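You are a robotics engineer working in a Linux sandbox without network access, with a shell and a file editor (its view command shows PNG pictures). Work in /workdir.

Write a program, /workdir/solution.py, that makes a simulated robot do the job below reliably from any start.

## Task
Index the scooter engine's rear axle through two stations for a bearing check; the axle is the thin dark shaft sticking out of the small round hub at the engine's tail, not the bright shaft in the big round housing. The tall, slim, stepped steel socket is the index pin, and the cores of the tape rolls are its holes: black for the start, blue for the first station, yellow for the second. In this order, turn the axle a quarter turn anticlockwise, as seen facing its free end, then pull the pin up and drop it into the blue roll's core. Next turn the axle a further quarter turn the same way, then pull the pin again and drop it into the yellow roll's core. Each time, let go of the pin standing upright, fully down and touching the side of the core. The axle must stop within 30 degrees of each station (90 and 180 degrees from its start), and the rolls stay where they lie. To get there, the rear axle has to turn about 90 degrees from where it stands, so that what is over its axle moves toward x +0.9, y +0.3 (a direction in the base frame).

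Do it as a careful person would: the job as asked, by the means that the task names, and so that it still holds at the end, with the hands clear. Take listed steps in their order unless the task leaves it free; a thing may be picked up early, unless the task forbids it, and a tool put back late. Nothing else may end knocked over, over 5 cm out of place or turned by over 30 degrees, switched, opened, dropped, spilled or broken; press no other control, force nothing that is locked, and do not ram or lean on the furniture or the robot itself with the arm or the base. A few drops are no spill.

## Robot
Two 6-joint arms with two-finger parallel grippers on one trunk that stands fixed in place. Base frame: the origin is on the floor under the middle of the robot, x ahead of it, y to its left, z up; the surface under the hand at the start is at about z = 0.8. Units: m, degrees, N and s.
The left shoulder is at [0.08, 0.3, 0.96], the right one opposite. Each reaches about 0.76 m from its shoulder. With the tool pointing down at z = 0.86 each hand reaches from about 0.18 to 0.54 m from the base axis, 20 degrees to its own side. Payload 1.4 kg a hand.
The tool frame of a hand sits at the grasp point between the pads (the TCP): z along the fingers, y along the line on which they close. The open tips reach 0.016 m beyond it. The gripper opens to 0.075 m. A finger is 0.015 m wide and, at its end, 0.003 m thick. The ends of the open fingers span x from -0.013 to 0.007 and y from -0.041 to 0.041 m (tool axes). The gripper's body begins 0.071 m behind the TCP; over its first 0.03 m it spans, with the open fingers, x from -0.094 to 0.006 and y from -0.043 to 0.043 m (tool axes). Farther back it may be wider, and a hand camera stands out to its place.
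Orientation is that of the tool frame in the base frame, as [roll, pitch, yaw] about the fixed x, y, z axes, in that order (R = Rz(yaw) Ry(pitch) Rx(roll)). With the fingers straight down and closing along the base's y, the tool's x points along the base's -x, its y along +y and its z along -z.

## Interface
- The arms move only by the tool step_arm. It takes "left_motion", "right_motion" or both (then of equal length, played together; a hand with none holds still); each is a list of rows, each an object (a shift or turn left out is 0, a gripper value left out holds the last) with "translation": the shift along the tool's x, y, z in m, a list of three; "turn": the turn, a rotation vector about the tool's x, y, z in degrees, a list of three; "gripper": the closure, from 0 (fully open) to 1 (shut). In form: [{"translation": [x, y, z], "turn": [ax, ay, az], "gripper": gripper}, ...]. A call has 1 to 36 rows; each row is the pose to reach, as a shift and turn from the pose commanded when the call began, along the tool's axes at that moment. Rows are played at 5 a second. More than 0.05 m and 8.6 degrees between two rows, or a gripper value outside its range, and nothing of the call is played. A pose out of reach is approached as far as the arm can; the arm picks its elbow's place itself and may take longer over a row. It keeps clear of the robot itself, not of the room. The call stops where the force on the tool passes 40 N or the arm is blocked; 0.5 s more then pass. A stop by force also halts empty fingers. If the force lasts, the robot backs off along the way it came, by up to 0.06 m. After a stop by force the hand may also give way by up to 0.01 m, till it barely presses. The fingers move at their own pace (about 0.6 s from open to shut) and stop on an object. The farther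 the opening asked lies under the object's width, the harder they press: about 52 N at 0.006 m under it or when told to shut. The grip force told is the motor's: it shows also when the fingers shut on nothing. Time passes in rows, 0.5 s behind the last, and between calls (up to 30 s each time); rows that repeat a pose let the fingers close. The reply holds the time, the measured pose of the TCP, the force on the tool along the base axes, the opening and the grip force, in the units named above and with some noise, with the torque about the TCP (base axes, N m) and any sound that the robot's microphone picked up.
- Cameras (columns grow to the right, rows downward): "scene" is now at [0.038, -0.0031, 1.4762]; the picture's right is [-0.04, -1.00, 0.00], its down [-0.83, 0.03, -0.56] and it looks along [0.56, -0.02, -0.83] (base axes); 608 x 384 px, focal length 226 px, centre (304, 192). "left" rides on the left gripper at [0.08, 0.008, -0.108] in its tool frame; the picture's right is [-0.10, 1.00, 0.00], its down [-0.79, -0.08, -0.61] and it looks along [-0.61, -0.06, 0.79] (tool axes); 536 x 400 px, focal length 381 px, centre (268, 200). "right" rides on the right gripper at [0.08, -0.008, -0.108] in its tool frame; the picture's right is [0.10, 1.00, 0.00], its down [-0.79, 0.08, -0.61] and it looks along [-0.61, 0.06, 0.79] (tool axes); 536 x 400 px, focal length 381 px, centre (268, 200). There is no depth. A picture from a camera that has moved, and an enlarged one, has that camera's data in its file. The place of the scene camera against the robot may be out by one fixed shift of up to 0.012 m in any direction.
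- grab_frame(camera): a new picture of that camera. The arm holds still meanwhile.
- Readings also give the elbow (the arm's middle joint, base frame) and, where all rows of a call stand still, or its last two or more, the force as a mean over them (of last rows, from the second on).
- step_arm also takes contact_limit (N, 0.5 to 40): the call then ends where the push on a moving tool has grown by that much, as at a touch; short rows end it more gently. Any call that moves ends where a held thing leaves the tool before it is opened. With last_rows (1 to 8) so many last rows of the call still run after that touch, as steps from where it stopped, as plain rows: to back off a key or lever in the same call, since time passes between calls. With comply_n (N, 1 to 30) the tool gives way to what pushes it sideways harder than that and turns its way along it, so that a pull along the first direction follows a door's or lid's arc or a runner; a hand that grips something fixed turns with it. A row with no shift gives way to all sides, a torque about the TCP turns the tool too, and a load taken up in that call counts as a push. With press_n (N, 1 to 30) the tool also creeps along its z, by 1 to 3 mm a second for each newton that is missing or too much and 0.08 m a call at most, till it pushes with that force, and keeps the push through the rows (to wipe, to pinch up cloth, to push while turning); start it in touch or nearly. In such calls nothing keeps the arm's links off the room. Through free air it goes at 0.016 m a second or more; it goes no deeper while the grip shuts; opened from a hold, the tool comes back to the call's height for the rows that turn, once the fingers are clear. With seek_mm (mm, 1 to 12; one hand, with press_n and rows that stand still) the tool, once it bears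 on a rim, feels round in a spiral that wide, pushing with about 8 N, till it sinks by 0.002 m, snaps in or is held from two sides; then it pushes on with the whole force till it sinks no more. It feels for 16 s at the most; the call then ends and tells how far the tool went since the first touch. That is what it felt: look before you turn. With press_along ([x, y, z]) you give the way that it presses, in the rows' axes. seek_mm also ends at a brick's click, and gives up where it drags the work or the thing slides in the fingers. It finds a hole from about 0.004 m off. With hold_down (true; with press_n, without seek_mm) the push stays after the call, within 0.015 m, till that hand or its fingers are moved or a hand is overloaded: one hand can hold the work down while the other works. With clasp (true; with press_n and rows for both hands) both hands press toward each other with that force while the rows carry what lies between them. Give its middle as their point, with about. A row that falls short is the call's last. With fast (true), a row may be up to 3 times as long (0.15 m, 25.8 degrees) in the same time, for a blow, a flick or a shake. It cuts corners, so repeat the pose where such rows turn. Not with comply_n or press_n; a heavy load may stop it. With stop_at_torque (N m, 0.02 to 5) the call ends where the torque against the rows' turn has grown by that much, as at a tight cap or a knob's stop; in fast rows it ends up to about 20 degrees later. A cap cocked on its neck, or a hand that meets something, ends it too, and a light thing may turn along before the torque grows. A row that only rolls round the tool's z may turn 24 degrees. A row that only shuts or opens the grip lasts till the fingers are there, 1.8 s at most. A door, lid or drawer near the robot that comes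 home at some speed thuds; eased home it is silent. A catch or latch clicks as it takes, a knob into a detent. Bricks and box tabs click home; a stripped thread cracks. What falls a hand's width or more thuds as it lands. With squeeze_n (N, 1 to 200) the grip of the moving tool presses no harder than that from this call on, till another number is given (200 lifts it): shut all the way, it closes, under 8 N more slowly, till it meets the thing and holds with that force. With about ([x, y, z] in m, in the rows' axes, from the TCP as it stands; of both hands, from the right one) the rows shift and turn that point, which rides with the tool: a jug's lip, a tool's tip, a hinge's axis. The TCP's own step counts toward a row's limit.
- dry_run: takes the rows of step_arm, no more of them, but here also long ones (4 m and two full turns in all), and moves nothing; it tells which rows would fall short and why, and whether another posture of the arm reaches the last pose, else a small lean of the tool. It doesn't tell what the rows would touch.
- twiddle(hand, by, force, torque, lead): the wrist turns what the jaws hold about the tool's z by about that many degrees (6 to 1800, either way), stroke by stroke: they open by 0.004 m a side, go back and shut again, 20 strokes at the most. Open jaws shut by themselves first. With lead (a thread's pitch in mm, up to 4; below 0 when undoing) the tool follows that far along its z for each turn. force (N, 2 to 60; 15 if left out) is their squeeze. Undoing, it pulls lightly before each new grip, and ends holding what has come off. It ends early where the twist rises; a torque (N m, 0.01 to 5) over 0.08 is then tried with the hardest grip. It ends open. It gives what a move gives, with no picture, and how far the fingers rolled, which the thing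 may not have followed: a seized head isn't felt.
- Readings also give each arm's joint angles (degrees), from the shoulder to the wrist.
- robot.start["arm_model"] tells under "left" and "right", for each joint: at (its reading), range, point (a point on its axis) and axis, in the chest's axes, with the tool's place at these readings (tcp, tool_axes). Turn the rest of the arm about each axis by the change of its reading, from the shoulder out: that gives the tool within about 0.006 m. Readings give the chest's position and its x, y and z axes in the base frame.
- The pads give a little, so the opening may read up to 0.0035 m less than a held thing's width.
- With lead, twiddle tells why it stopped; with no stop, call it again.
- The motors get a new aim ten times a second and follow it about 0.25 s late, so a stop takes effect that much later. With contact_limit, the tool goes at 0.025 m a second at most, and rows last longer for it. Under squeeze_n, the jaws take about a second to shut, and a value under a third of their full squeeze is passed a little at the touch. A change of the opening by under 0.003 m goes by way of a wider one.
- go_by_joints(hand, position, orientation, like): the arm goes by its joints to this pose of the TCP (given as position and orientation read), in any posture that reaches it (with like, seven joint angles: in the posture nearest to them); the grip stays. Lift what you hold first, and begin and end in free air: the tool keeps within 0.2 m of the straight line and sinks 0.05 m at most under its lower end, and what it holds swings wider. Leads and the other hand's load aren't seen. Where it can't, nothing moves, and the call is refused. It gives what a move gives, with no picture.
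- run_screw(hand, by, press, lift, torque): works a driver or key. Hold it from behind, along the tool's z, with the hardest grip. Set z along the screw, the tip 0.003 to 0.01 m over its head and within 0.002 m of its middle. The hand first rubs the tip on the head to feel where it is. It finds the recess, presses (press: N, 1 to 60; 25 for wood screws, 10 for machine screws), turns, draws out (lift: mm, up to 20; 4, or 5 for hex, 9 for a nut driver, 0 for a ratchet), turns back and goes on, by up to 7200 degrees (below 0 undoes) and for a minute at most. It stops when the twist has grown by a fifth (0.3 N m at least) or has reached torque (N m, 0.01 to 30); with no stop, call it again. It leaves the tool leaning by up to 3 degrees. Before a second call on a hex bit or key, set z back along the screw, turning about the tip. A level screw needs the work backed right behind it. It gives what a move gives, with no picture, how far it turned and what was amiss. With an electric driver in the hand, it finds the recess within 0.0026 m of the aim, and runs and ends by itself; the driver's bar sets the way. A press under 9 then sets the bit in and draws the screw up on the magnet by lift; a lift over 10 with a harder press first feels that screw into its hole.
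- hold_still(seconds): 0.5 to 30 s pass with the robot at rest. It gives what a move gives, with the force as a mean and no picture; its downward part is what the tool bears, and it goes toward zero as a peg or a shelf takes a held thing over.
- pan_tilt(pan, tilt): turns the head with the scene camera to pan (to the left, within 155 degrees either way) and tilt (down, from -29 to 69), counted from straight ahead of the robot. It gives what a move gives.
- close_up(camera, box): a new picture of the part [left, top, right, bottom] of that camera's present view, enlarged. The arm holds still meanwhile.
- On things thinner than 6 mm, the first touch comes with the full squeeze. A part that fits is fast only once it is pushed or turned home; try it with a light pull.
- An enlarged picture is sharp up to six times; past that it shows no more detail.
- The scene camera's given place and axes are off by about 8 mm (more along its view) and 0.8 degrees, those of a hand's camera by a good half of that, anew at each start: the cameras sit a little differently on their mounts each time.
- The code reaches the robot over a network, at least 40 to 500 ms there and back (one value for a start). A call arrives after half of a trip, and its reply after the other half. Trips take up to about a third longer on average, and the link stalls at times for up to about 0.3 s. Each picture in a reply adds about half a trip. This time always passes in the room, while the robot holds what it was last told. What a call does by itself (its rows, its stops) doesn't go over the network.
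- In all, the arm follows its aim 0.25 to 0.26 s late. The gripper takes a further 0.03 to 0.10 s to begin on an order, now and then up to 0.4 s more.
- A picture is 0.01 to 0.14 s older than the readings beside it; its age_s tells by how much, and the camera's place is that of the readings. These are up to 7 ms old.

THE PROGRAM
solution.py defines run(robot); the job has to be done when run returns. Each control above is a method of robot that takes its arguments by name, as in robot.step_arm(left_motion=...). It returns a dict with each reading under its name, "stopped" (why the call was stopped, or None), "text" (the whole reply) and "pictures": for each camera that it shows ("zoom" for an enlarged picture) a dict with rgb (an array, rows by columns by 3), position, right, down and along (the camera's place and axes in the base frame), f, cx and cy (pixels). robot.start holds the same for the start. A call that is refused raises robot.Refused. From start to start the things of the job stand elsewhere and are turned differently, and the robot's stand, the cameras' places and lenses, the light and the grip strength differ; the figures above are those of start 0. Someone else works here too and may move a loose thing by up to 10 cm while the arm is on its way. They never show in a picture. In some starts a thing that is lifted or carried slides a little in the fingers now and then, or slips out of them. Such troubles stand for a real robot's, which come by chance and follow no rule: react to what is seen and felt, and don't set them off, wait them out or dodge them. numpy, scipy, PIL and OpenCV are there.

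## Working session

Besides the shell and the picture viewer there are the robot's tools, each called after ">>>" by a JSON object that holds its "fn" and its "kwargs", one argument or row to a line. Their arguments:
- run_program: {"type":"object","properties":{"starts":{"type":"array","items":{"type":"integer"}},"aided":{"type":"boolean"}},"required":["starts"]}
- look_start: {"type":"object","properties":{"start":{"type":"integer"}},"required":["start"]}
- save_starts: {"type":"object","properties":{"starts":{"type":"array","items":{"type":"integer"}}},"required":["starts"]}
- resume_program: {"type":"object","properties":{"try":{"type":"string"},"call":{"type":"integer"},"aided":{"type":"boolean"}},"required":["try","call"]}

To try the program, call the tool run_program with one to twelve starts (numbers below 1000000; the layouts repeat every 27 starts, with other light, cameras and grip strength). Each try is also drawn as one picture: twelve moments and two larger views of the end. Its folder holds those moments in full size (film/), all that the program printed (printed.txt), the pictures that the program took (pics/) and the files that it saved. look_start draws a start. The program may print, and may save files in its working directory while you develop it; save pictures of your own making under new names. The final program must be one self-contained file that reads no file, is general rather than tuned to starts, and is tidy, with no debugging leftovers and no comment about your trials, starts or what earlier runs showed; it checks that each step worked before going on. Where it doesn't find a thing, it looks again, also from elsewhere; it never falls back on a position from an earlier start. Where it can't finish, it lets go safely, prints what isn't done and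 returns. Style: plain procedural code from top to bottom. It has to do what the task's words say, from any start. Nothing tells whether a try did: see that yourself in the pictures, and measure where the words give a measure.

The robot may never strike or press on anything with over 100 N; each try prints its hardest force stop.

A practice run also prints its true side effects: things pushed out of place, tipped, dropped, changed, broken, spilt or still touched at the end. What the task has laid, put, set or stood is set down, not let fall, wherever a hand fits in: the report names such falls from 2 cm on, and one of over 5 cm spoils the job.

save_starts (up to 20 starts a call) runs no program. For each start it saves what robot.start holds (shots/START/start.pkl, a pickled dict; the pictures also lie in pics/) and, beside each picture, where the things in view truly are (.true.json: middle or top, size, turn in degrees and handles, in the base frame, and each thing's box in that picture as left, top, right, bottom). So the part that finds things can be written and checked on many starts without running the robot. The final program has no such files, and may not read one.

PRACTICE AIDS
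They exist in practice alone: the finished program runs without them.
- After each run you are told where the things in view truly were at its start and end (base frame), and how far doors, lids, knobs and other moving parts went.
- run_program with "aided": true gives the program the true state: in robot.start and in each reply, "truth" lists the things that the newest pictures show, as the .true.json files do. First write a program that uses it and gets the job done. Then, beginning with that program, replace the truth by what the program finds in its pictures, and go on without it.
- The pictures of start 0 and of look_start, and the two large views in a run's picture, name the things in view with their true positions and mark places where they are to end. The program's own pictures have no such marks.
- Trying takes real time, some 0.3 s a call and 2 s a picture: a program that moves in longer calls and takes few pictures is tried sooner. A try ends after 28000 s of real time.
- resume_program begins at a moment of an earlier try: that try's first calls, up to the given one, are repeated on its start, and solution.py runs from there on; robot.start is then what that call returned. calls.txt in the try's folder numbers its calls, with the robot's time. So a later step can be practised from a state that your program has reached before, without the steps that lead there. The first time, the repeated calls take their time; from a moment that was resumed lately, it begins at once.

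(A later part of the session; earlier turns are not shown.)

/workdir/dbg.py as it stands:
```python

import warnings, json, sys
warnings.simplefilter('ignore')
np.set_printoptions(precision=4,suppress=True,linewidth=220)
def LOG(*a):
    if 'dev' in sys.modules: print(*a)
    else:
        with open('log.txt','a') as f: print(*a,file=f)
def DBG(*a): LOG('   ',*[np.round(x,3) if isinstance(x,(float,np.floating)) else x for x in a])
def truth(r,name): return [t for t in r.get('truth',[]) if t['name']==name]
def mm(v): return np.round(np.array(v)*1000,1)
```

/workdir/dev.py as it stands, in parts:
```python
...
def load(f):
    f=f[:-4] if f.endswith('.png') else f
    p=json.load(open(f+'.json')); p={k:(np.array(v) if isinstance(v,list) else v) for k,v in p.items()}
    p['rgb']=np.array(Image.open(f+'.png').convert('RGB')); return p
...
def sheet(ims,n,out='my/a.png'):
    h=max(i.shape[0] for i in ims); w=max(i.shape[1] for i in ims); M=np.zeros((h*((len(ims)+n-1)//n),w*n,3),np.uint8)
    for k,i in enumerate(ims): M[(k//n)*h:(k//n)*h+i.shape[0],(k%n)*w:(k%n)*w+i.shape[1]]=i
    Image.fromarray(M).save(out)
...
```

>>> {"fn": "run_program", "kwargs": {
  "starts": [144,145,146,147,148,149,150,151,152,153,154,155]
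}}

```text
start 144: the program ran to its end; ended at 349 s after 250 calls; force stops 0; side effects: none; picture: runs/055_start144/film.png
truly, at the start (base frame, m): rear axle middle [0.708, -0.187, 0.909], turned to 0.0 degrees (shut 0.0, open 360.0); deep socket middle [0.4, 0.15, 0.84], turned -90.0 degrees; insulating tape middle [0.344, 0.048, 0.809], turned 134.0 degrees; insulating tape middle [0.375, -0.064, 0.809], turned -4.0 degrees; centre stand middle [0.362, -0.356, 0.905], turned to -0.0 degrees (shut 85.0, open 0.0); insulating tape middle [0.4, 0.15, 0.809], turned -90.0 degrees; short string of old sealant middle [0.461, -0.348, 0.802]; long string of old sealant middle [0.454, -0.353, 0.802]; grey hose middle [0.534, -0.108, 0.844]; grease brush middle [0.58, 0.24, 0.808], turned 2.0 degrees; water pump pliers middle [0.581, -0.334, 0.809], turned -90.0 degrees; gearbox cover middle [0.547, 0.439, 0.807], turned -86.0 degrees; pliers handle middle [0.578, -0.318, 0.81], turned to -0.0 degrees (shut -3.0, open 28.0); piston middle [0.62, 0.29, 0.823], turned -70.0 degrees; scooter engine middle [0.581, -0.376, 1.034], turned -161.0 degrees; carburettor float bowl middle [0.65, 0.37, 0.813], turned -78.0 degrees
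truly, at the end (base frame, m): rear axle middle [0.708, -0.187, 0.909], turned to 178.6 degrees (shut 0.0, open 360.0); deep socket middle [0.379, -0.066, 0.84], turned -119.0 degrees; insulating tape middle [0.341, 0.05, 0.809], turned 133.0 degrees; insulating tape middle [0.374, -0.066, 0.809], turned -4.0 degrees; centre stand middle [0.362, -0.356, 0.905], turned to -0.0 degrees (shut 85.0, open 0.0); engine spark plug middle [0.354, -0.396, 1.173], turned to 0.0 degrees (shut 0.0, open 360.0); crankcase bolt middle [0.406, -0.333, 1.082], turned -161.0 degrees; lighter middle [0.279, -0.537, 0.834], turned -165.0 degrees; crankshaft middle [0.464, -0.278, 1.063], turned to 0.0 degrees (shut 0.0, open 360.0); crankcase bolt middle [0.452, -0.307, 1.145], turned -161.0 degrees; long string of old sealant middle [0.454, -0.353, 0.802]; crankcase bolt middle [0.485, -0.332, 1.182], turned -161.0 degrees; short string of old sealant middle [0.461, -0.348, 0.802]; insulating tape middle [0.398, 0.152, 0.809], turned -90.0 degrees; ratchet middle [0.388, -0.622, 0.811], turned 129.0 degrees; clear box lid middle [0.331, -0.703, 0.854], turned to 69.0 degrees (shut 0.0, open 170.0)
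truly, parts that move: rear axle turns from 0 (shut) to 360 (open) degrees: 0 at the start, -0.1 to 178.6 on the way, 178.6 at the end; centre stand turns from 85 (shut) to 0 (open) degrees: -0 at the start, -0 to -0 on the way, -0 at the end; pliers handle turns from -3 (shut) to 28 (open) degrees: -0 at the start, -0 to -0 on the way, -0 at the end; battery pack latch turns from 0 (shut) to 14 (open) degrees: -0 at the start, -0 to -0 on the way, -0 at the end; engine spark plug turns from 0 (shut) to 360 (open) degrees: 0 at the start, 0 to 0 on the way, 0 at the end; crankshaft turns from 0 (shut) to 360 (open) degrees: 0 at the start, 0 to 0 on the way, 0 at the end; clear box lid turns from 0 (shut) to 170 (open) degrees: 69 at the start, 69 to 69 on the way, 69 at the end
Done.

start 145: the program ran to its end; ended at 295 s after 242 calls; force stops 0; side effects: none; picture: runs/055_start145/film.png
truly, at the start (base frame, m): rear axle middle [0.708, -0.187, 0.909], turned to 0.0 degrees (shut 0.0, open 360.0); deep socket middle [0.4, 0.15, 0.84], turned -90.0 degrees; insulating tape middle [0.377, 0.056, 0.809], turned 38.0 degrees; insulating tape middle [0.299, -0.11, 0.809], turned -173.0 degrees; centre stand middle [0.362, -0.356, 0.905], turned to -0.0 degrees (shut 85.0, open 0.0); short string of old sealant middle [0.461, -0.348, 0.802]; long string of old sealant middle [0.454, -0.353, 0.802]; insulating tape middle [0.4, 0.15, 0.809], turned -90.0 degrees; crankcase bolt middle [0.46, -0.309, 1.025], turned -161.0 degrees; grey hose middle [0.534, -0.108, 0.844]; water pump pliers middle [0.581, -0.334, 0.809], turned -90.0 degrees; grease brush middle [0.58, 0.24, 0.808], turned 2.0 degrees; gearbox cover middle [0.547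, 0.439, 0.807], turned -86.0 degrees; pliers handle middle [0.578, -0.318, 0.81], turned to -0.0 degrees (shut -3.0, open 28.0); piston middle [0.62, 0.29, 0.823], turned -70.0 degrees; scooter engine middle [0.581, -0.376, 1.034], turned -161.0 degrees
truly, at the end (base frame, m): rear axle middle [0.708, -0.187, 0.909], turned to 182.0 degrees (shut 0.0, open 360.0); deep socket middle [0.303, -0.11, 0.84], turned -130.0 degrees; insulating tape middle [0.376, 0.056, 0.809], turned 37.0 degrees; insulating tape middle [0.298, -0.111, 0.809], turned -172.0 degrees; centre stand middle [0.362, -0.356, 0.905], turned to -0.0 degrees (shut 85.0, open 0.0); crankcase bolt middle [0.406, -0.333, 1.082], turned -161.0 degrees; engine spark plug middle [0.354, -0.396, 1.173], turned to 0.0 degrees (shut 0.0, open 360.0); lighter middle [0.279, -0.537, 0.834], turned -165.0 degrees; crankshaft middle [0.464, -0.278, 1.063], turned to 0.0 degrees (shut 0.0, open 360.0); crankcase bolt middle [0.452, -0.307, 1.145], turned -161.0 degrees; long string of old sealant middle [0.454, -0.353, 0.802]; crankcase bolt middle [0.505, -0.291, 1.102], turned -161.0 degrees; crankcase bolt middle [0.485, -0.332, 1.182], turned -161.0 degrees; short string of old sealant middle [0.461, -0.348, 0.802]; insulating tape middle [0.399, 0.15, 0.809], turned -90.0 degrees; ratchet middle [0.388, -0.622, 0.811], turned 129.0 degrees
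truly, parts that move: rear axle turns from 0 (shut) to 360 (open) degrees: 0 at the start, 0 to 182 on the way, 182 at the end; centre stand turns from 85 (shut) to 0 (open) degrees: -0 at the start, -0 to -0 on the way, -0 at the end; pliers handle turns from -3 (shut) to 28 (open) degrees: -0 at the start, -0 to -0 on the way, -0 at the end; battery pack latch turns from 0 (shut) to 14 (open) degrees: -0 at the start, -0 to -0 on the way, -0 at the end; engine spark plug turns from 0 (shut) to 360 (open) degrees: 0 at the start, 0 to 0 on the way, 0 at the end; crankshaft turns from 0 (shut) to 360 (open) degrees: 0 at the start, 0 to 0 on the way, 0 at the end
Done.

start 146: the program ran to its end; ended at 257 s after 216 calls; force stops 0; side effects: none; picture: runs/055_start146/film.png
truly, at the start (base frame, m): rear axle middle [0.708, -0.087, 0.909], turned to 0.0 degrees (shut 0.0, open 360.0); deep socket middle [0.4, 0.25, 0.84], turned -90.0 degrees; insulating tape middle [0.362, 0.097, 0.809], turned 116.0 degrees; insulating tape middle [0.36, -0.008, 0.809], turned -27.0 degrees; lighter flint wheel middle [0.276, -0.437, 0.865], turned to -0.0 degrees (shut 0.0, open 360.0); lighter gas key middle [0.271, -0.439, 0.859], slid to -0.0 (shut 0.0, open 0.003); lighter middle [0.279, -0.437, 0.834], turned -165.0 degrees; engine spark plug middle [0.354, -0.296, 1.173], turned to 0.0 degrees (shut 0.0, open 360.0); insulating tape middle [0.4, 0.25, 0.809], turned -90.0 degrees; clear box lid middle [0.331, -0.603, 0.854], turned to 69.0 degrees (shut 0.0, open 170.0); centre stand middle [0.362, -0.256, 0.905], turned to -0.0 degrees (shut 85.0, open 0.0); ratchet middle [0.388, -0.522, 0.811], turned 129.0 degrees; crankcase bolt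 middle [0.406, -0.233, 1.082], turned -161.0 degrees; clear plastic box middle [0.313, -0.62, 0.811], turned 132.0 degrees; ratchet socket middle [0.447, -0.565, 0.811], turned to 0.0 degrees (shut 0.0, open 360.0); crankcase bolt middle [0.452, -0.207, 1.145], turned -161.0 degrees
truly, at the end (base frame, m): rear axle middle [0.708, -0.088, 0.909], turned to 175.0 degrees (shut 0.0, open 360.0); deep socket middle [0.362, -0.006, 0.84], turned -125.0 degrees; insulating tape middle [0.361, 0.1, 0.809], turned 117.0 degrees; insulating tape middle [0.357, -0.009, 0.809], turned -30.0 degrees; lighter flint wheel middle [0.276, -0.437, 0.865], turned to -0.0 degrees (shut 0.0, open 360.0); lighter gas key middle [0.271, -0.439, 0.859], slid to -0.0 (shut 0.0, open 0.003); lighter middle [0.279, -0.437, 0.834], turned -165.0 degrees; centre stand middle [0.362, -0.256, 0.905], turned to -0.0 degrees (shut 85.0, open 0.0); engine spark plug middle [0.354, -0.296, 1.173], turned to 0.0 degrees (shut 0.0, open 360.0); crankcase bolt middle [0.406, -0.233, 1.082], turned -161.0 degrees; insulating tape middle [0.399, 0.25, 0.809], turned -90.0 degrees; clear box lid middle [0.331, -0.603, 0.854], turned to 69.0 degrees (shut 0.0, open 170.0); ratchet middle [0.388, -0.522, 0.811], turned 129.0 degrees; crankcase bolt middle [0.452, -0.208, 1.145], turned -161.0 degrees; crankshaft middle [0.464, -0.179, 1.063], turned to 0.0 degrees (shut 0.0, open 360.0); clear plastic box middle [0.313, -0.62, 0.811], turned 132.0 degrees
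truly, parts that move: rear axle turns from 0 (shut) to 360 (open) degrees: 0 at the start, -0.2 to 175 on the way, 175 at the end; lighter flint wheel turns from 0 (shut) to 360 (open) degrees: -0 at the start, -0 to -0 on the way, -0 at the end; lighter gas key slides from 0 (shut) to 3 (open) mm: -0 at the start, -0 to -0 on the way, -0 at the end; engine spark plug turns from 0 (shut) to 360 (open) degrees: 0 at the start, 0 to 0 on the way, 0 at the end; clear box lid turns from 0 (shut) to 170 (open) degrees: 69 at the start, 69 to 69 on the way, 69 at the end; centre stand turns from 85 (shut) to 0 (open) degrees: -0 at the start, -0 to -0 on the way, -0 at the end; ratchet socket turns from 0 (shut) to 360 (open) degrees: 0 at the start, 0 to 0 on the way, 0 at the end; crankshaft turns from 0 (shut) to 360 (open) degrees: 0 at the start, 0 to 0 on the way, 0 at the end
Done.

start 147: the simulator could not run this start; take another

start 148: the program ran to its end; ended at 308 s after 258 calls; force stops 1, the hardest at 40 N; side effects: none; picture: runs/055_start148/film.png
truly, at the start (base frame, m): rear axle middle [0.708, -0.137, 0.909], turned to 0.0 degrees (shut 0.0, open 360.0); deep socket middle [0.4, 0.2, 0.84], turned -90.0 degrees; insulating tape middle [0.425, 0.047, 0.809], turned -84.0 degrees; insulating tape middle [0.346, -0.043, 0.809], turned -8.0 degrees; lighter flint wheel middle [0.276, -0.487, 0.865], turned to -0.0 degrees (shut 0.0, open 360.0); lighter gas key middle [0.271, -0.489, 0.859], slid to -0.0 (shut 0.0, open 0.003); lighter middle [0.279, -0.487, 0.834], turned -165.0 degrees; engine spark plug middle [0.354, -0.346, 1.173], turned to 0.0 degrees (shut 0.0, open 360.0); centre stand middle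 [0.362, -0.306, 0.905], turned to -0.0 degrees (shut 85.0, open 0.0); crankcase bolt middle [0.406, -0.283, 1.082], turned -161.0 degrees; insulating tape middle [0.4, 0.2, 0.809], turned -90.0 degrees; clear box lid middle [0.331, -0.653, 0.854], turned to 69.0 degrees (shut 0.0, open 170.0); ratchet middle [0.388, -0.572, 0.811], turned 129.0 degrees; crankcase bolt middle [0.452, -0.257, 1.145], turned -161.0 degrees; clear plastic box middle [0.313, -0.67, 0.811], turned 132.0 degrees; crankshaft middle [0.464, -0.228, 1.063], turned to 0.0 degrees (shut 0.0, open 360.0)
truly, at the end (base frame, m): rear axle middle [0.708, -0.137, 0.909], turned to 175.3 degrees (shut 0.0, open 360.0); deep socket middle [0.351, -0.041, 0.84], turned -129.0 degrees; insulating tape middle [0.42, 0.05, 0.809], turned -83.0 degrees; insulating tape middle [0.346, -0.044, 0.809], turned -8.0 degrees; lighter flint wheel middle [0.276, -0.487, 0.865], turned to -0.0 degrees (shut 0.0, open 360.0); lighter gas key middle [0.271, -0.489, 0.859], slid to -0.0 (shut 0.0, open 0.003); centre stand middle [0.362, -0.306, 0.905], turned to -0.0 degrees (shut 85.0, open 0.0); engine spark plug middle [0.354, -0.346, 1.173], turned to 0.0 degrees (shut 0.0, open 360.0); lighter middle [0.279, -0.487, 0.834], turned -165.0 degrees; crankcase bolt middle [0.406, -0.283, 1.082], turned -161.0 degrees; crankshaft middle [0.464, -0.228, 1.063], turned to 0.0 degrees (shut 0.0, open 360.0); crankcase bolt middle [0.452, -0.257, 1.145], turned -161.0 degrees; insulating tape middle [0.399, 0.2, 0.809], turned -90.0 degrees; long string of old sealant middle [0.454, -0.303, 0.802]; ratchet middle [0.388, -0.572, 0.811], turned 129.0 degrees; short string of old sealant middle [0.461, -0.298, 0.802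]
truly, parts that move: rear axle turns from 0 (shut) to 360 (open) degrees: 0 at the start, 0 to 175.3 on the way, 175.3 at the end; lighter flint wheel turns from 0 (shut) to 360 (open) degrees: -0 at the start, -0 to -0 on the way, -0 at the end; lighter gas key slides from 0 (shut) to 3 (open) mm: -0 at the start, -0 to -0 on the way, -0 at the end; engine spark plug turns from 0 (shut) to 360 (open) degrees: 0 at the start, 0 to 0 on the way, 0 at the end; centre stand turns from 85 (shut) to 0 (open) degrees: -0 at the start, -0 to -0 on the way, -0 at the end; clear box lid turns from 0 (shut) to 170 (open) degrees: 69 at the start, 69 to 69 on the way, 69 at the end; crankshaft turns from 0 (shut) to 360 (open) degrees: 0 at the start, 0 to 0 on the way, 0 at the end; ratchet reversing lever turns from -25 (shut) to 25 (open) degrees: 25 at the start, 25 to 25 on the way, 25 at the end
Done.

start 149: the program ran to its end; ended at 279 s after 235 calls; force stops 0; side effects: none; picture: runs/055_start149/film.png
truly, at the start (base frame, m): rear axle middle [0.708, -0.137, 0.909], turned to 0.0 degrees (shut 0.0, open 360.0); deep socket middle [0.4, 0.2, 0.84], turned -90.0 degrees; insulating tape middle [0.343, 0.106, 0.809], turned -162.0 degrees; insulating tape middle [0.39, -0.057, 0.809], turned -94.0 degrees; lighter flint wheel middle [0.276, -0.487, 0.865], turned to -0.0 degrees (shut 0.0, open 360.0); lighter gas key middle [0.271, -0.489, 0.859], slid to -0.0 (shut 0.0, open 0.003); lighter middle [0.279, -0.487, 0.834], turned -165.0 degrees; centre stand middle [0.362, -0.306, 0.905], turned to -0.0 degrees (shut 85.0, open 0.0); crankcase bolt middle [0.406, -0.283, 1.082], turned -161.0 degrees; insulating tape middle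 [0.4, 0.2, 0.809], turned -90.0 degrees; clear box lid middle [0.331, -0.653, 0.854], turned to 69.0 degrees (shut 0.0, open 170.0); ratchet middle [0.388, -0.572, 0.811], turned 129.0 degrees; crankcase bolt middle [0.46, -0.259, 1.025], turned -161.0 degrees; crankcase bolt middle [0.452, -0.257, 1.145], turned -161.0 degrees; clear plastic box middle [0.313, -0.67, 0.811], turned 132.0 degrees; crankshaft middle [0.464, -0.228, 1.063], turned to 0.0 degrees (shut 0.0, open 360.0)
truly, at the end (base frame, m): rear axle middle [0.707, -0.135, 0.909], turned to 167.0 degrees (shut 0.0, open 360.0); deep socket middle [0.394, -0.056, 0.84], turned -125.0 degrees; insulating tape middle [0.339, 0.107, 0.809], turned -163.0 degrees; insulating tape middle [0.389, -0.059, 0.809], turned -93.0 degrees; lighter flint wheel middle [0.276, -0.487, 0.865], turned to -0.0 degrees (shut 0.0, open 360.0); lighter gas key middle [0.271, -0.489, 0.859], slid to -0.0 (shut 0.0, open 0.003); centre stand middle [0.362, -0.305, 0.905], turned to -0.0 degrees (shut 85.0, open 0.0); lighter middle [0.279, -0.487, 0.834], turned -165.0 degrees; engine spark plug middle [0.355, -0.345, 1.173], turned to 0.0 degrees (shut 0.0, open 360.0); crankcase bolt middle [0.406, -0.282, 1.082], turned -160.0 degrees; crankshaft middle [0.464, -0.227, 1.063], turned to 0.0 degrees (shut 0.0, open 360.0); crankcase bolt middle [0.452, -0.257, 1.145], turned -160.0 degrees; insulating tape middle [0.399, 0.2, 0.809], turned -90.0 degrees; long string of old sealant middle [0.454, -0.303, 0.802]; ratchet middle [0.388, -0.572, 0.811], turned 129.0 degrees; short string of old sealant middle [0.461, -0.298, 0.802]
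truly, parts that move: rear axle turns from 0 (shut) to 360 (open) degrees: 0 at the start, -0.4 to 167.9 on the way, 167 at the end; lighter flint wheel turns from 0 (shut) to 360 (open) degrees: -0 at the start, -0 to -0 on the way, -0 at the end; lighter gas key slides from 0 (shut) to 3 (open) mm: -0 at the start, -0 to -0 on the way, -0 at the end; centre stand turns from 85 (shut) to 0 (open) degrees: -0 at the start, -0 to -0 on the way, -0 at the end; clear box lid turns from 0 (shut) to 170 (open) degrees: 69 at the start, 69 to 69 on the way, 69 at the end; crankshaft turns from 0 (shut) to 360 (open) degrees: 0 at the start, 0 to 0 on the way, 0 at the end; ratchet reversing lever turns from -25 (shut) to 25 (open) degrees: 25 at the start, 25 to 25 on the way, 25 at the end; engine spark plug turns from 0 (shut) to 360 (open) degrees: 0 at the start, 0 to 0 on the way, 0 at the end
Done.

start 150: the program ran to its end; ended at 409 s after 360 calls; force stops 0; side effects: none; picture: runs/055_start150/film.png
truly, at the start (base frame, m): rear axle middle [0.758, -0.187, 0.909], turned to 0.0 degrees (shut 0.0, open 360.0); deep socket middle [0.45, 0.15, 0.84], turned -90.0 degrees; insulating tape middle [0.361, 0.046, 0.809], turned -27.0 degrees; insulating tape middle [0.381, -0.074, 0.809], turned 103.0 degrees; centre stand middle [0.412, -0.356, 0.905], turned to -0.0 degrees (shut 85.0, open 0.0); insulating tape middle [0.45, 0.15, 0.809], turned -90.0 degrees; long string of old sealant middle [0.504, -0.353, 0.802]; grey hose middle [0.584, -0.108, 0.844]; water pump pliers middle [0.631, -0.334, 0.809], turned -90.0 degrees; grease brush middle [0.63, 0.24, 0.808], turned 2.0 degrees; gearbox cover middle [0.597, 0.439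, 0.807], turned -86.0 degrees; pliers handle middle [0.628, -0.318, 0.81], turned to -0.0 degrees (shut -3.0, open 28.0); piston middle [0.67, 0.29, 0.823], turned -70.0 degrees; crankcase bolt middle [0.555, -0.291, 1.102], turned -161.0 degrees; crankcase bolt middle [0.502, -0.307, 1.145], turned -161.0 degrees; scooter engine middle [0.631, -0.376, 1.034], turned -161.0 degrees
truly, at the end (base frame, m): rear axle middle [0.758, -0.187, 0.909], turned to 182.0 degrees (shut 0.0, open 360.0); deep socket middle [0.385, -0.072, 0.84], turned -143.0 degrees; insulating tape middle [0.361, 0.046, 0.809], turned -26.0 degrees; insulating tape middle [0.381, -0.075, 0.809], turned 102.0 degrees; centre stand middle [0.412, -0.356, 0.905], turned to -0.0 degrees (shut 85.0, open 0.0); lighter flint wheel middle [0.326, -0.537, 0.865], turned to -0.0 degrees (shut 0.0, open 360.0); lighter gas key middle [0.321, -0.539, 0.859], slid to -0.0 (shut 0.0, open 0.003); engine spark plug middle [0.404, -0.396, 1.173], turned to 0.0 degrees (shut 0.0, open 360.0); crankcase bolt middle [0.456, -0.333, 1.082], turned -161.0 degrees; lighter middle [0.329, -0.537, 0.834], turned -165.0 degrees; crankshaft middle [0.514, -0.278, 1.063], turned to 0.0 degrees (shut 0.0, open 360.0); crankcase bolt middle [0.502, -0.307, 1.145], turned -161.0 degrees; long string of old sealant middle [0.504, -0.353, 0.802]; short string of old sealant middle [0.511, -0.348, 0.802]; crankcase bolt middle [0.535, -0.332, 1.182], turned -161.0 degrees; ratchet middle [0.438, -0.622, 0.811], turned 129.0 degrees
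truly, parts that move: rear axle turns from 0 (shut) to 360 (open) degrees: 0 at the start, 0 to 182.1 on the way, 182 at the end; centre stand turns from 85 (shut) to 0 (open) degrees: -0 at the start, -0 to -0 on the way, -0 at the end; pliers handle turns from -3 (shut) to 28 (open) degrees: -0 at the start, -0 to -0 on the way, -0 at the end; engine spark plug turns from 0 (shut) to 360 (open) degrees: 0 at the start, 0 to 0 on the way, 0 at the end; crankshaft turns from 0 (shut) to 360 (open) degrees: 0 at the start, 0 to 0 on the way, 0 at the end; clear box lid turns from 0 (shut) to 170 (open) degrees: 69 at the start, 69 to 69 on the way, 69 at the end; lighter flint wheel turns from 0 (shut) to 360 (open) degrees: -0 at the start, -0 to -0 on the way, -0 at the end; lighter gas key slides from 0 (shut) to 3 (open) mm: -0 at the start, -0 to -0 on the way, -0 at the end
Trouble: the hand did not find the blue roll
Trouble: the hand did not find the yellow roll
Done.

start 151: the program ran to its end; ended at 312 s after 244 calls; force stops 0; side effects: none; picture: runs/055_start151/film.png
truly, at the start (base frame, m): rear axle middle [0.708, -0.137, 0.909], turned to 0.0 degrees (shut 0.0, open 360.0); deep socket middle [0.4, 0.2, 0.84], turned -90.0 degrees; insulating tape middle [0.334, 0.114, 0.809], turned 37.0 degrees; insulating tape middle [0.378, -0.024, 0.809], turned 180.0 degrees; lighter flint wheel middle [0.276, -0.487, 0.865], turned to -0.0 degrees (shut 0.0, open 360.0); lighter gas key middle [0.271, -0.489, 0.859], slid to -0.0 (shut 0.0, open 0.003); lighter middle [0.279, -0.487, 0.834], turned -165.0 degrees; centre stand middle [0.362, -0.306, 0.905], turned to -0.0 degrees (shut 85.0, open 0.0); crankcase bolt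 middle [0.406, -0.283, 1.082], turned -161.0 degrees; insulating tape middle [0.4, 0.2, 0.809], turned -90.0 degrees; clear box lid middle [0.331, -0.653, 0.854], turned to 69.0 degrees (shut 0.0, open 170.0); ratchet middle [0.388, -0.572, 0.811], turned 129.0 degrees; crankcase bolt middle [0.452, -0.257, 1.145], turned -161.0 degrees; clear plastic box middle [0.313, -0.67, 0.811], turned 132.0 degrees; crankshaft middle [0.464, -0.228, 1.063], turned to 0.0 degrees (shut 0.0, open 360.0); ratchet reversing lever middle [0.424, -0.63, 0.81], turned to 25.0 degrees (shut -25.0, open 25.0)
truly, at the end (base frame, m): rear axle middle [0.708, -0.136, 0.909], turned to 175.2 degrees (shut 0.0, open 360.0); deep socket middle [0.382, -0.022, 0.84], turned -125.0 degrees; insulating tape middle [0.333, 0.116, 0.809], turned 40.0 degrees; insulating tape middle [0.377, -0.025, 0.809], turned 178.0 degrees; lighter flint wheel middle [0.276, -0.487, 0.865], turned to -0.0 degrees (shut 0.0, open 360.0); lighter gas key middle [0.271, -0.489, 0.859], slid to -0.0 (shut 0.0, open 0.003); centre stand middle [0.362, -0.306, 0.905], turned to -0.0 degrees (shut 85.0, open 0.0); engine spark plug middle [0.354, -0.346, 1.173], turned to -0.0 degrees (shut 0.0, open 360.0); lighter middle [0.279, -0.487, 0.834], turned -165.0 degrees; crankcase bolt middle [0.406, -0.282, 1.082], turned -160.0 degrees; crankshaft middle [0.463, -0.228, 1.063], turned to 0.0 degrees (shut 0.0, open 360.0); crankcase bolt middle [0.452, -0.257, 1.145], turned -160.0 degrees; insulating tape middle [0.396, 0.201, 0.809], turned -89.0 degrees; long string of old sealant middle [0.454, -0.303, 0.802]; ratchet middle [0.388, -0.572, 0.811], turned 129.0 degrees; crankcase bolt middle [0.485, -0.281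, 1.182], turned -160.0 degrees
truly, parts that move: rear axle turns from 0 (shut) to 360 (open) degrees: 0 at the start, 0 to 175.2 on the way, 175.2 at the end; lighter flint wheel turns from 0 (shut) to 360 (open) degrees: -0 at the start, -0 to -0 on the way, -0 at the end; lighter gas key slides from 0 (shut) to 3 (open) mm: -0 at the start, -0 to -0 on the way, -0 at the end; centre stand turns from 85 (shut) to 0 (open) degrees: -0 at the start, -0 to -0 on the way, -0 at the end; clear box lid turns from 0 (shut) to 170 (open) degrees: 69 at the start, 69 to 69 on the way, 69 at the end; crankshaft turns from 0 (shut) to 360 (open) degrees: 0 at the start, 0 to 0 on the way, 0 at the end; ratchet reversing lever turns from -25 (shut) to 25 (open) degrees: 25 at the start, 25 to 25 on the way, 25 at the end; engine spark plug turns from 0 (shut) to 360 (open) degrees: 0 at the start, 0 to 0 on the way, -0 at the end
Done.

start 152: the program ran to its end; ended at 448 s after 286 calls; force stops 0; side effects: none; picture: runs/055_start152/film.png
truly, at the start (base frame, m): rear axle middle [0.758, -0.187, 0.909], turned to 0.0 degrees (shut 0.0, open 360.0); deep socket middle [0.45, 0.15, 0.84], turned -90.0 degrees; insulating tape middle [0.327, 0.044, 0.809], turned -149.0 degrees; insulating tape middle [0.362, -0.061, 0.809], turned 10.0 degrees; centre stand middle [0.412, -0.356, 0.905], turned to -0.0 degrees (shut 85.0, open 0.0); insulating tape middle [0.45, 0.15, 0.809], turned -90.0 degrees; long string of old sealant middle [0.504, -0.353, 0.802]; short string of old sealant middle [0.511, -0.348, 0.802]; grey hose middle [0.584, -0.108, 0.844]; grease brush middle [0.63, 0.24, 0.808], turned 2.0 degrees; water pump pliers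 middle [0.631, -0.334, 0.809], turned -90.0 degrees; gearbox cover middle [0.597, 0.439, 0.807], turned -86.0 degrees; pliers handle middle [0.628, -0.318, 0.81], turned to -0.0 degrees (shut -3.0, open 28.0); piston middle [0.67, 0.29, 0.823], turned -70.0 degrees; crankcase bolt middle [0.555, -0.291, 1.102], turned -161.0 degrees; crankcase bolt middle [0.502, -0.307, 1.145], turned -161.0 degrees
truly, at the end (base frame, m): rear axle middle [0.758, -0.187, 0.909], turned to 179.3 degrees (shut 0.0, open 360.0); deep socket middle [0.367, -0.06, 0.84], turned -123.0 degrees; insulating tape middle [0.325, 0.046, 0.809], turned -149.0 degrees; insulating tape middle [0.362, -0.062, 0.809], turned 11.0 degrees; centre stand middle [0.412, -0.356, 0.905], turned to -0.0 degrees (shut 85.0, open 0.0); lighter flint wheel middle [0.326, -0.537, 0.865], turned to -0.0 degrees (shut 0.0, open 360.0); lighter gas key middle [0.321, -0.539, 0.859], slid to -0.0 (shut 0.0, open 0.003); engine spark plug middle [0.404, -0.396, 1.173], turned to 0.0 degrees (shut 0.0, open 360.0); lighter middle [0.329, -0.537, 0.834], turned -165.0 degrees; crankshaft middle [0.514, -0.278, 1.063], turned to 0.0 degrees (shut 0.0, open 360.0); long string of old sealant middle [0.504, -0.353, 0.802]; insulating tape middle [0.445, 0.151, 0.809], turned -90.0 degrees; crankcase bolt middle [0.535, -0.332, 1.182], turned -161.0 degrees; short string of old sealant middle [0.511, -0.348, 0.802]; ratchet middle [0.438, -0.622, 0.811], turned 129.0 degrees; clear box lid middle [0.381, -0.703, 0.854], turned to 69.0 degrees (shut 0.0, open 170.0)
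truly, parts that move: rear axle turns from 0 (shut) to 360 (open) degrees: 0 at the start, 0 to 179.3 on the way, 179.3 at the end; centre stand turns from 85 (shut) to 0 (open) degrees: -0 at the start, -0 to -0 on the way, -0 at the end; pliers handle turns from -3 (shut) to 28 (open) degrees: -0 at the start, -0 to -0 on the way, -0 at the end; engine spark plug turns from 0 (shut) to 360 (open) degrees: 0 at the start, 0 to 0 on the way, 0 at the end; crankshaft turns from 0 (shut) to 360 (open) degrees: 0 at the start, 0 to 0 on the way, 0 at the end; clear box lid turns from 0 (shut) to 170 (open) degrees: 69 at the start, 69 to 69 on the way, 69 at the end; lighter flint wheel turns from 0 (shut) to 360 (open) degrees: -0 at the start, -0 to -0 on the way, -0 at the end; lighter gas key slides from 0 (shut) to 3 (open) mm: -0 at the start, -0 to -0 on the way, -0 at the end
Done.

start 153: the program ran to its end; ended at 291 s after 259 calls; force stops 0; side effects: none; picture: runs/055_start153/film.png
truly, at the start (base frame, m): rear axle middle [0.758, -0.187, 0.909], turned to 0.0 degrees (shut 0.0, open 360.0); deep socket middle [0.45, 0.15, 0.84], turned -90.0 degrees; insulating tape middle [0.43, 0.031, 0.809], turned 146.0 degrees; insulating tape middle [0.397, -0.098, 0.809], turned -111.0 degrees; centre stand middle [0.412, -0.356, 0.905], turned to -0.0 degrees (shut 85.0, open 0.0); insulating tape middle [0.45, 0.15, 0.809], turned -90.0 degrees; grey hose middle [0.584, -0.108, 0.844]; water pump pliers middle [0.631, -0.334, 0.809], turned -90.0 degrees; grease brush middle [0.63, 0.24, 0.808], turned 2.0 degrees; gearbox cover middle [0.597, 0.439, 0.807], turned -86.0 degrees; pliers handle middle [0.628, -0.318, 0.81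], turned to -0.0 degrees (shut -3.0, open 28.0); piston middle [0.67, 0.29, 0.823], turned -70.0 degrees; crankcase bolt middle [0.555, -0.291, 1.102], turned -161.0 degrees; crankcase bolt middle [0.502, -0.307, 1.145], turned -161.0 degrees; scooter engine middle [0.631, -0.376, 1.034], turned -161.0 degrees; carburettor float bowl middle [0.7, 0.37, 0.813], turned -78.0 degrees
truly, at the end (base frame, m): rear axle middle [0.758, -0.187, 0.909], turned to 179.8 degrees (shut 0.0, open 360.0); deep socket middle [0.398, -0.098, 0.84], turned -122.0 degrees; insulating tape middle [0.427, 0.032, 0.809], turned 147.0 degrees; insulating tape middle [0.394, -0.101, 0.809], turned -110.0 degrees; centre stand middle [0.412, -0.356, 0.905], turned to -0.0 degrees (shut 85.0, open 0.0); lighter flint wheel middle [0.326, -0.537, 0.865], turned to -0.0 degrees (shut 0.0, open 360.0); lighter gas key middle [0.321, -0.539, 0.859], slid to -0.0 (shut 0.0, open 0.003); engine spark plug middle [0.404, -0.396, 1.173], turned to 0.0 degrees (shut 0.0, open 360.0); crankcase bolt middle [0.456, -0.333, 1.082], turned -161.0 degrees; lighter middle [0.329, -0.537, 0.834], turned -165.0 degrees; crankshaft middle [0.514, -0.278, 1.063], turned to 0.0 degrees (shut 0.0, open 360.0); crankcase bolt middle [0.502, -0.307, 1.145], turned -161.0 degrees; long string of old sealant middle [0.504, -0.353, 0.802]; crankcase bolt middle [0.555, -0.291, 1.102], turned -161.0 degrees; crankcase bolt middle [0.535, -0.332, 1.182], turned -161.0 degrees; short string of old sealant middle [0.511, -0.348, 0.802]
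truly, parts that move: rear axle turns from 0 (shut) to 360 (open) degrees: 0 at the start, 0 to 179.8 on the way, 179.8 at the end; centre stand turns from 85 (shut) to 0 (open) degrees: -0 at the start, -0 to -0 on the way, -0 at the end; pliers handle turns from -3 (shut) to 28 (open) degrees: -0 at the start, -0 to -0 on the way, -0 at the end; engine spark plug turns from 0 (shut) to 360 (open) degrees: 0 at the start, 0 to 0 on the way, 0 at the end; crankshaft turns from 0 (shut) to 360 (open) degrees: 0 at the start, 0 to 0 on the way, 0 at the end; clear box lid turns from 0 (shut) to 170 (open) degrees: 69 at the start, 69 to 69 on the way, 69 at the end; lighter flint wheel turns from 0 (shut) to 360 (open) degrees: -0 at the start, -0 to -0 on the way, -0 at the end; lighter gas key slides from 0 (shut) to 3 (open) mm: -0 at the start, -0 to -0 on the way, -0 at the end
Done.

start 154: the simulator could not run this start; take another

start 155: the program ran to its end; ended at 378 s after 237 calls; force stops 0; side effects: none; picture: runs/055_start155/film.png
truly, at the start (base frame, m): rear axle middle [0.708, -0.087, 0.909], turned to 0.0 degrees (shut 0.0, open 360.0); deep socket middle [0.4, 0.25, 0.84], turned -90.0 degrees; insulating tape middle [0.303, 0.118, 0.809], turned -55.0 degrees; insulating tape middle [0.423, -0.002, 0.809], turned 50.0 degrees; lighter flint wheel middle [0.276, -0.437, 0.865], turned to -0.0 degrees (shut 0.0, open 360.0); lighter gas key middle [0.271, -0.439, 0.859], slid to -0.0 (shut 0.0, open 0.003); lighter middle [0.279, -0.437, 0.834], turned -165.0 degrees; clear box lid middle [0.331, -0.603, 0.854], turned to 69.0 degrees (shut 0.0, open 170.0); insulating tape middle [0.4, 0.25,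 0.809], turned -90.0 degrees; engine spark plug middle [0.354, -0.296, 1.173], turned to 0.0 degrees (shut 0.0, open 360.0); ratchet middle [0.388, -0.522, 0.811], turned 129.0 degrees; centre stand middle [0.362, -0.256, 0.905], turned to -0.0 degrees (shut 85.0, open 0.0); clear plastic box middle [0.313, -0.62, 0.811], turned 132.0 degrees; crankcase bolt middle [0.406, -0.233, 1.082], turned -161.0 degrees; ratchet socket middle [0.447, -0.565, 0.811], turned to 0.0 degrees (shut 0.0, open 360.0); impact driver middle [0.391, -0.75, 0.928], turned 103.0 degrees
truly, at the end (base frame, m): rear axle middle [0.708, -0.087, 0.909], turned to 181.1 degrees (shut 0.0, open 360.0); deep socket middle [0.428, 0.002, 0.84], turned -123.0 degrees; insulating tape middle [0.302, 0.12, 0.809], turned -52.0 degrees; insulating tape middle [0.425, -0.002, 0.809], turned 51.0 degrees; lighter flint wheel middle [0.276, -0.437, 0.865], turned to -0.0 degrees (shut 0.0, open 360.0); lighter gas key middle [0.271, -0.439, 0.859], slid to -0.0 (shut 0.0, open 0.003); lighter middle [0.279, -0.437, 0.834], turned -165.0 degrees; centre stand middle [0.362, -0.256, 0.905], turned to -0.0 degrees (shut 85.0, open 0.0); engine spark plug middle [0.354, -0.296, 1.173], turned to 0.0 degrees (shut 0.0, open 360.0); clear box lid middle [0.331, -0.603, 0.854], turned to 69.0 degrees (shut 0.0, open 170.0); insulating tape middle [0.4, 0.25, 0.809], turned -90.0 degrees; ratchet middle [0.388, -0.522, 0.811], turned 129.0 degrees; crankcase bolt middle [0.452, -0.207, 1.145], turned -161.0 degrees; crankshaft middle [0.464, -0.178, 1.063], turned to 0.0 degrees (shut 0.0, open 360.0); clear plastic box middle [0.313, -0.62, 0.811], turned 132.0 degrees; long string of old sealant middle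 [0.454, -0.253, 0.802]
truly, parts that move: rear axle turns from 0 (shut) to 360 (open) degrees: 0 at the start, -0.1 to 181.1 on the way, 181.1 at the end; lighter flint wheel turns from 0 (shut) to 360 (open) degrees: -0 at the start, -0 to -0 on the way, -0 at the end; lighter gas key slides from 0 (shut) to 3 (open) mm: -0 at the start, -0 to -0 on the way, -0 at the end; clear box lid turns from 0 (shut) to 170 (open) degrees: 69 at the start, 69 to 69 on the way, 69 at the end; engine spark plug turns from 0 (shut) to 360 (open) degrees: 0 at the start, 0 to 0 on the way, 0 at the end; centre stand turns from 85 (shut) to 0 (open) degrees: -0 at the start, -0 to -0 on the way, -0 at the end; ratchet socket turns from 0 (shut) to 360 (open) degrees: 0 at the start, 0 to 0 on the way, 0 at the end; crankshaft turns from 0 (shut) to 360 (open) degrees: 0 at the start, 0 to 0 on the way, 0 at the end
Done.
```

```bash
cd /workdir && awk 'NF>4' runs/055_start148/calls.txt | head; awk '{printf "%s:%s:%s ", $1,$2,substr($4,1,1)}' runs/055_start148/calls.txt; echo; cat t44.py; ls runs/055_start150/pics | grep -E "png" | tr '\n' ' ' | sed 's/.png//g; s/_zoom/z/g; s/_left/L/g; s/_right/R/g; s/_scene/S/g'
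```

```text
1:2.8:s 2:5.7:s 3:7.0:p 4:7.1:g 5:8.0:c 6:16.8:s 7:16.9:g 8:21.5:s 9:22.3:s 10:22.4:g 11:24.2:s 12:24.4:g 13:26.1:s 14:26.2:g 15:26.6:c 16:27.5:s 17:29.5:s 18:30.3:s 19:33.2:s 20:34.0:s 21:35.8:s 22:36.0:g 23:36.3:c 24:38.4:s 25:39.2:s 26:40.1:s 27:40.9:s 28:41.8:s 29:41.9:g 30:43.2:s 31:43.3:g 32:43.6:c 33:44.5:s 34:46.6:s 35:47.4:s 36:50.0:s 37:50.9:s 38:52.5:s 39:52.6:g 40:53.1:c 41:55.2:s 42:56.1:s 43:56.2:g 44:57.4:s 45:58.4:s 46:59.3:s 47:60.3:s 48:60.4:g 49:61.5:s 50:62.3:s 51:63.3:s 52:64.2:s 53:64.3:g 54:64.7:c 55:65.6:s 56:67.4:s 57:68.2:s 58:71.3:s 59:72.1:s 60:73.9:s 61:74.0:g 62:74.5:c 63:76.7:s 64:78.0:s 65:85.6:s 66:85.8:g 67:87.1:c 68:87.4:c 69:87.6:g 70:88.8:c 71:92.8:s 72:92.9:g 73:94.9:s 74:95.1:c 75:97.0:s 76:97.1:c 77:98.3:s 78:98.4:c 79:101.2:s 80:102.8:s 81:103.7:s 82:103.8:c 83:105.1:s 84:105.2:c 85:106.7:s 86:106.8:c 87:108.3:s 88:108.4:c 89:109.8:s 90:109.9:c 91:111.3:s 92:111.4:c 93:112.8:s 94:113.0:c 95:113.2:g 96:114.7:s 97:114.8:c 98:116.1:s 99:116.2:c 100:117.4:s 101:117.5:c 102:118.5:s 103:118.7:c 104:119.8:s 105:119.9:c 106:121.0:s 107:121.1:c 108:122.2:s 109:125.3:s 110:125.4:c 111:126.9:s 112:127.7:s 113:128.6:s 114:128.7:c 115:130.3:s 116:131.1:s 117:132.1:s 118:132.2:c 119:136.9:s 120:138.2:s 121:138.3:c 122:139.4:s 123:140.2:s 124:141.1:s 125:141.2:c 126:146.4:s 127:147.7:s 128:147.8:c 129:149.8:s 130:154.6:s 131:154.8:g 132:155.8:c 133:164.5:s 134:164.6:g 135:169.2:s 136:169.3:g 137:170.9:s 138:171.1:g 139:172.8:s 140:173.0:g 141:173.4:c 142:174.3:s 143:176.7:s 144:177.6:s 145:180.4:s 146:181.2:s 147:183.1:s 148:183.2:g 149:183.6:c 150:185.7:s 151:186.7:s 152:187.6:s 153:188.8:s 154:189.6:s 155:189.7:g 156:190.2:c 157:191.1:s 158:193.3:s 159:194.3:s 160:197.2:s 161:198.2:s 162:200.3:s 163:200.4:g 164:200.7:c 165:202.8:s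 166:203.7:s 167:204.5:s 168:205.6:s 169:206.5:s 170:206.6:g 171:207.6:s 172:208.6:s 173:209.6:s 174:209.7:g 175:210.1:c 176:211.0:s 177:212.8:s 178:213.6:s 179:216.6:s 180:217.4:s 181:219.2:s 182:219.4:g 183:219.8:c 184:221.8:s 185:223.1:s 186:230.8:s 187:231.0:g 188:232.1:c 189:232.3:g 190:233.5:c 191:238.3:s 192:238.4:g 193:240.4:s 194:240.5:c 195:242.5:s 196:243.4:s 197:243.5:c 198:244.7:s 199:245.6:s 200:245.8:c 201:247.2:s 202:247.3:c 203:250.1:s 204:251.7:s 205:252.5:s 206:252.7:c 207:254.2:s 208:254.3:c 209:255.7:s 210:255.8:c 211:257.2:s 212:257.4:c 213:258.8:s 214:258.9:c 215:259.2:g 216:260.7:s 217:260.8:c 218:261.9:s 219:262.0:c 220:263.4:s 221:263.5:c 222:264.8:s 223:264.9:c 224:266.0:s 225:266.1:c 226:267.5:s 227:267.6:c 228:268.7:s 229:268.8:c 230:269.9:s 231:270.1:c 232:271.2:s 233:271.3:c 234:272.4:s 235:272.5:c 236:273.8:s 237:273.9:c 238:275.1:s 239:278.3:s 240:278.4:c 241:279.6:s 242:280.5:s 243:281.3:s 244:281.4:c 245:282.8:s 246:283.0:c 247:288.6:s 248:289.9:s 249:290.0:c 250:291.3:s 251:292.1:s 252:293.1:s 253:293.3:c 254:298.9:s 255:300.1:s 256:300.2:c 257:302.4:s 258:307.7:s 
from dev import *
run=sys.argv[1]; lo,hi,step=[int(x) for x in sys.argv[2:5]]
fs=[f for f in sorted(glob.glob(f'runs/{run}/pics/*.png')) if json.load(open(f[:-4]+'.json'))['position'][2]<1.3]
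print(len(fs)); ims=[]
for f in fs[lo:hi:step]:
    p=load(f); im=cv2.resize((255*(p['rgb']/255.)**0.8).astype(np.uint8),(268,200),interpolation=cv2.INTER_AREA)
    cv2.putText(im,os.path.basename(f)[:3],(2,14),0,0.5,(255,255,0),1); ims.append(im)
sheet(ims,6)
000L 000R 000S 007S 008z 012R 016R 019R 025R 026z 035R 036z 043R 044z 052R 053z 058R 059z 068R 069z 075S 076z 077S 078z 081L 083z 087z 089z 094z 096z 098z 101z 103z 105z 106L 108L 111L 131S 132z 133z 134S 135z 136S 137z 138S 139z 140z 141z 142z 143z 144z 146S 147z 149z 152z 155z 160z 162z 164z 166z 168z 171z 172R 175z 177z 179z 181z 183z 185z 187z 190z 193z 197z 202z 205z 209S 210z 213R 216R 219R 224R 225z 233R 234z 238R 239z 247R 248z 251R 252z 260R 261z 266S 267z 268S 269z 271L 273z 276z 279z 283z 287z 289z 291z 293z 295z 296L 298L 300L 327S 328z 329z 330S 331z 332S 333z 334S 335z 336z 337z 338z 339z 340z 341z 342S 343z 345L 347z 350z 353z 357z 360z 362z 364z 366z 367L 369z 371z 373z 375z 377z 379z 382z 385z 390z 393z 
```

View /workdir/runs/055_start150/film.png

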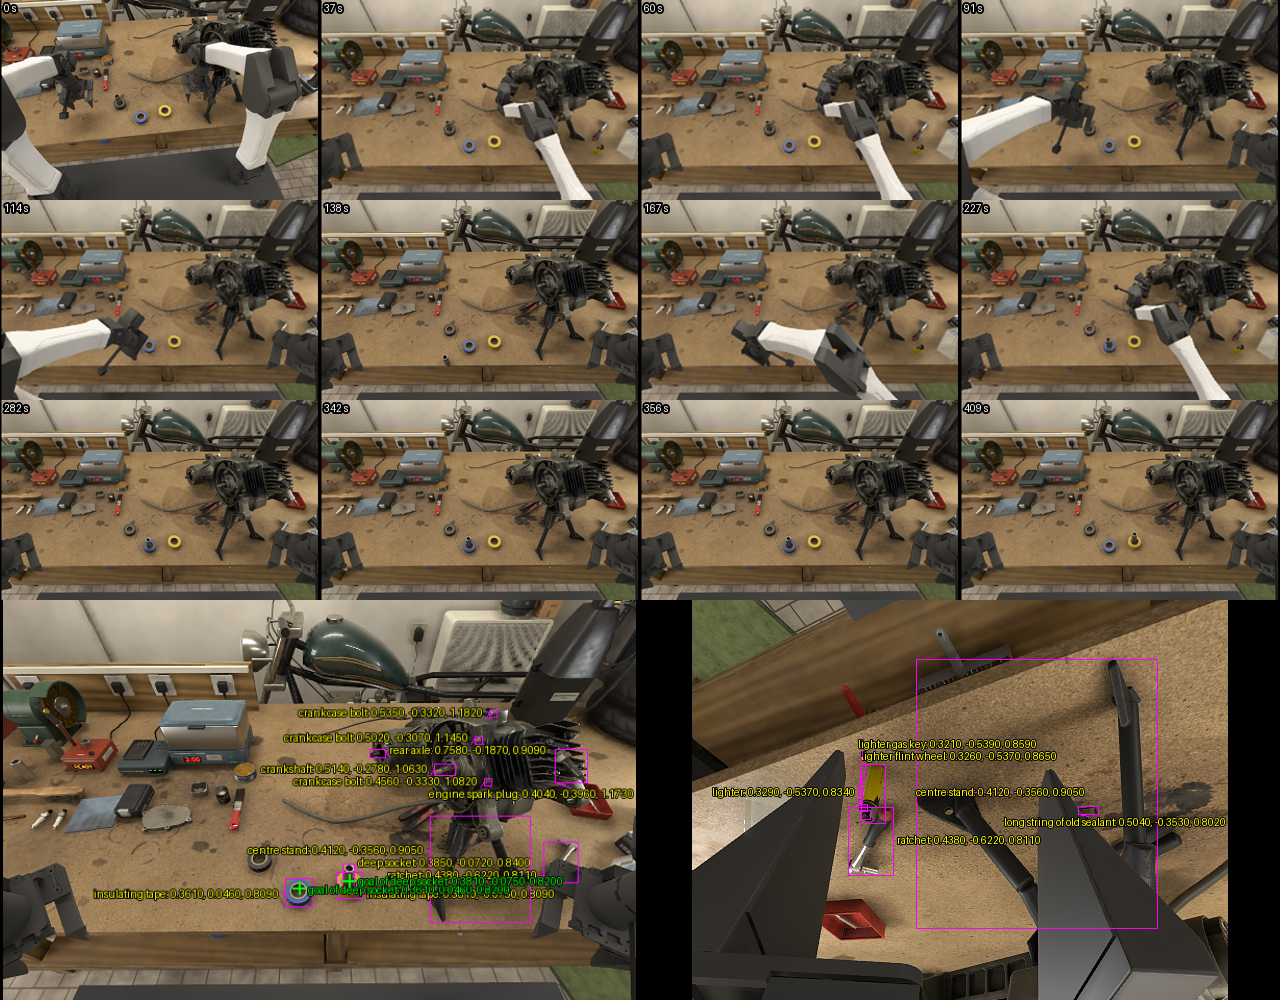

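```bash
cd /workdir && cat > t61.py <<'EOF'
from dev import *
ims=[]
for n in ['081_left','106_left','108_left','111_left','271_left','296_left','298_left','300_left','367_left']:
    p=load(f'runs/055_start150/pics/{n}.png'); im=cv2.resize(p['rgb'],(400,300),interpolation=cv2.INTER_AREA)
    cv2.putText(im,n,(2,14),0,0.5,(255,255,0),1); ims.append(im)
sheet(ims,3)
EOF
python3 t61.py && echo ok
```

```text
ok
```

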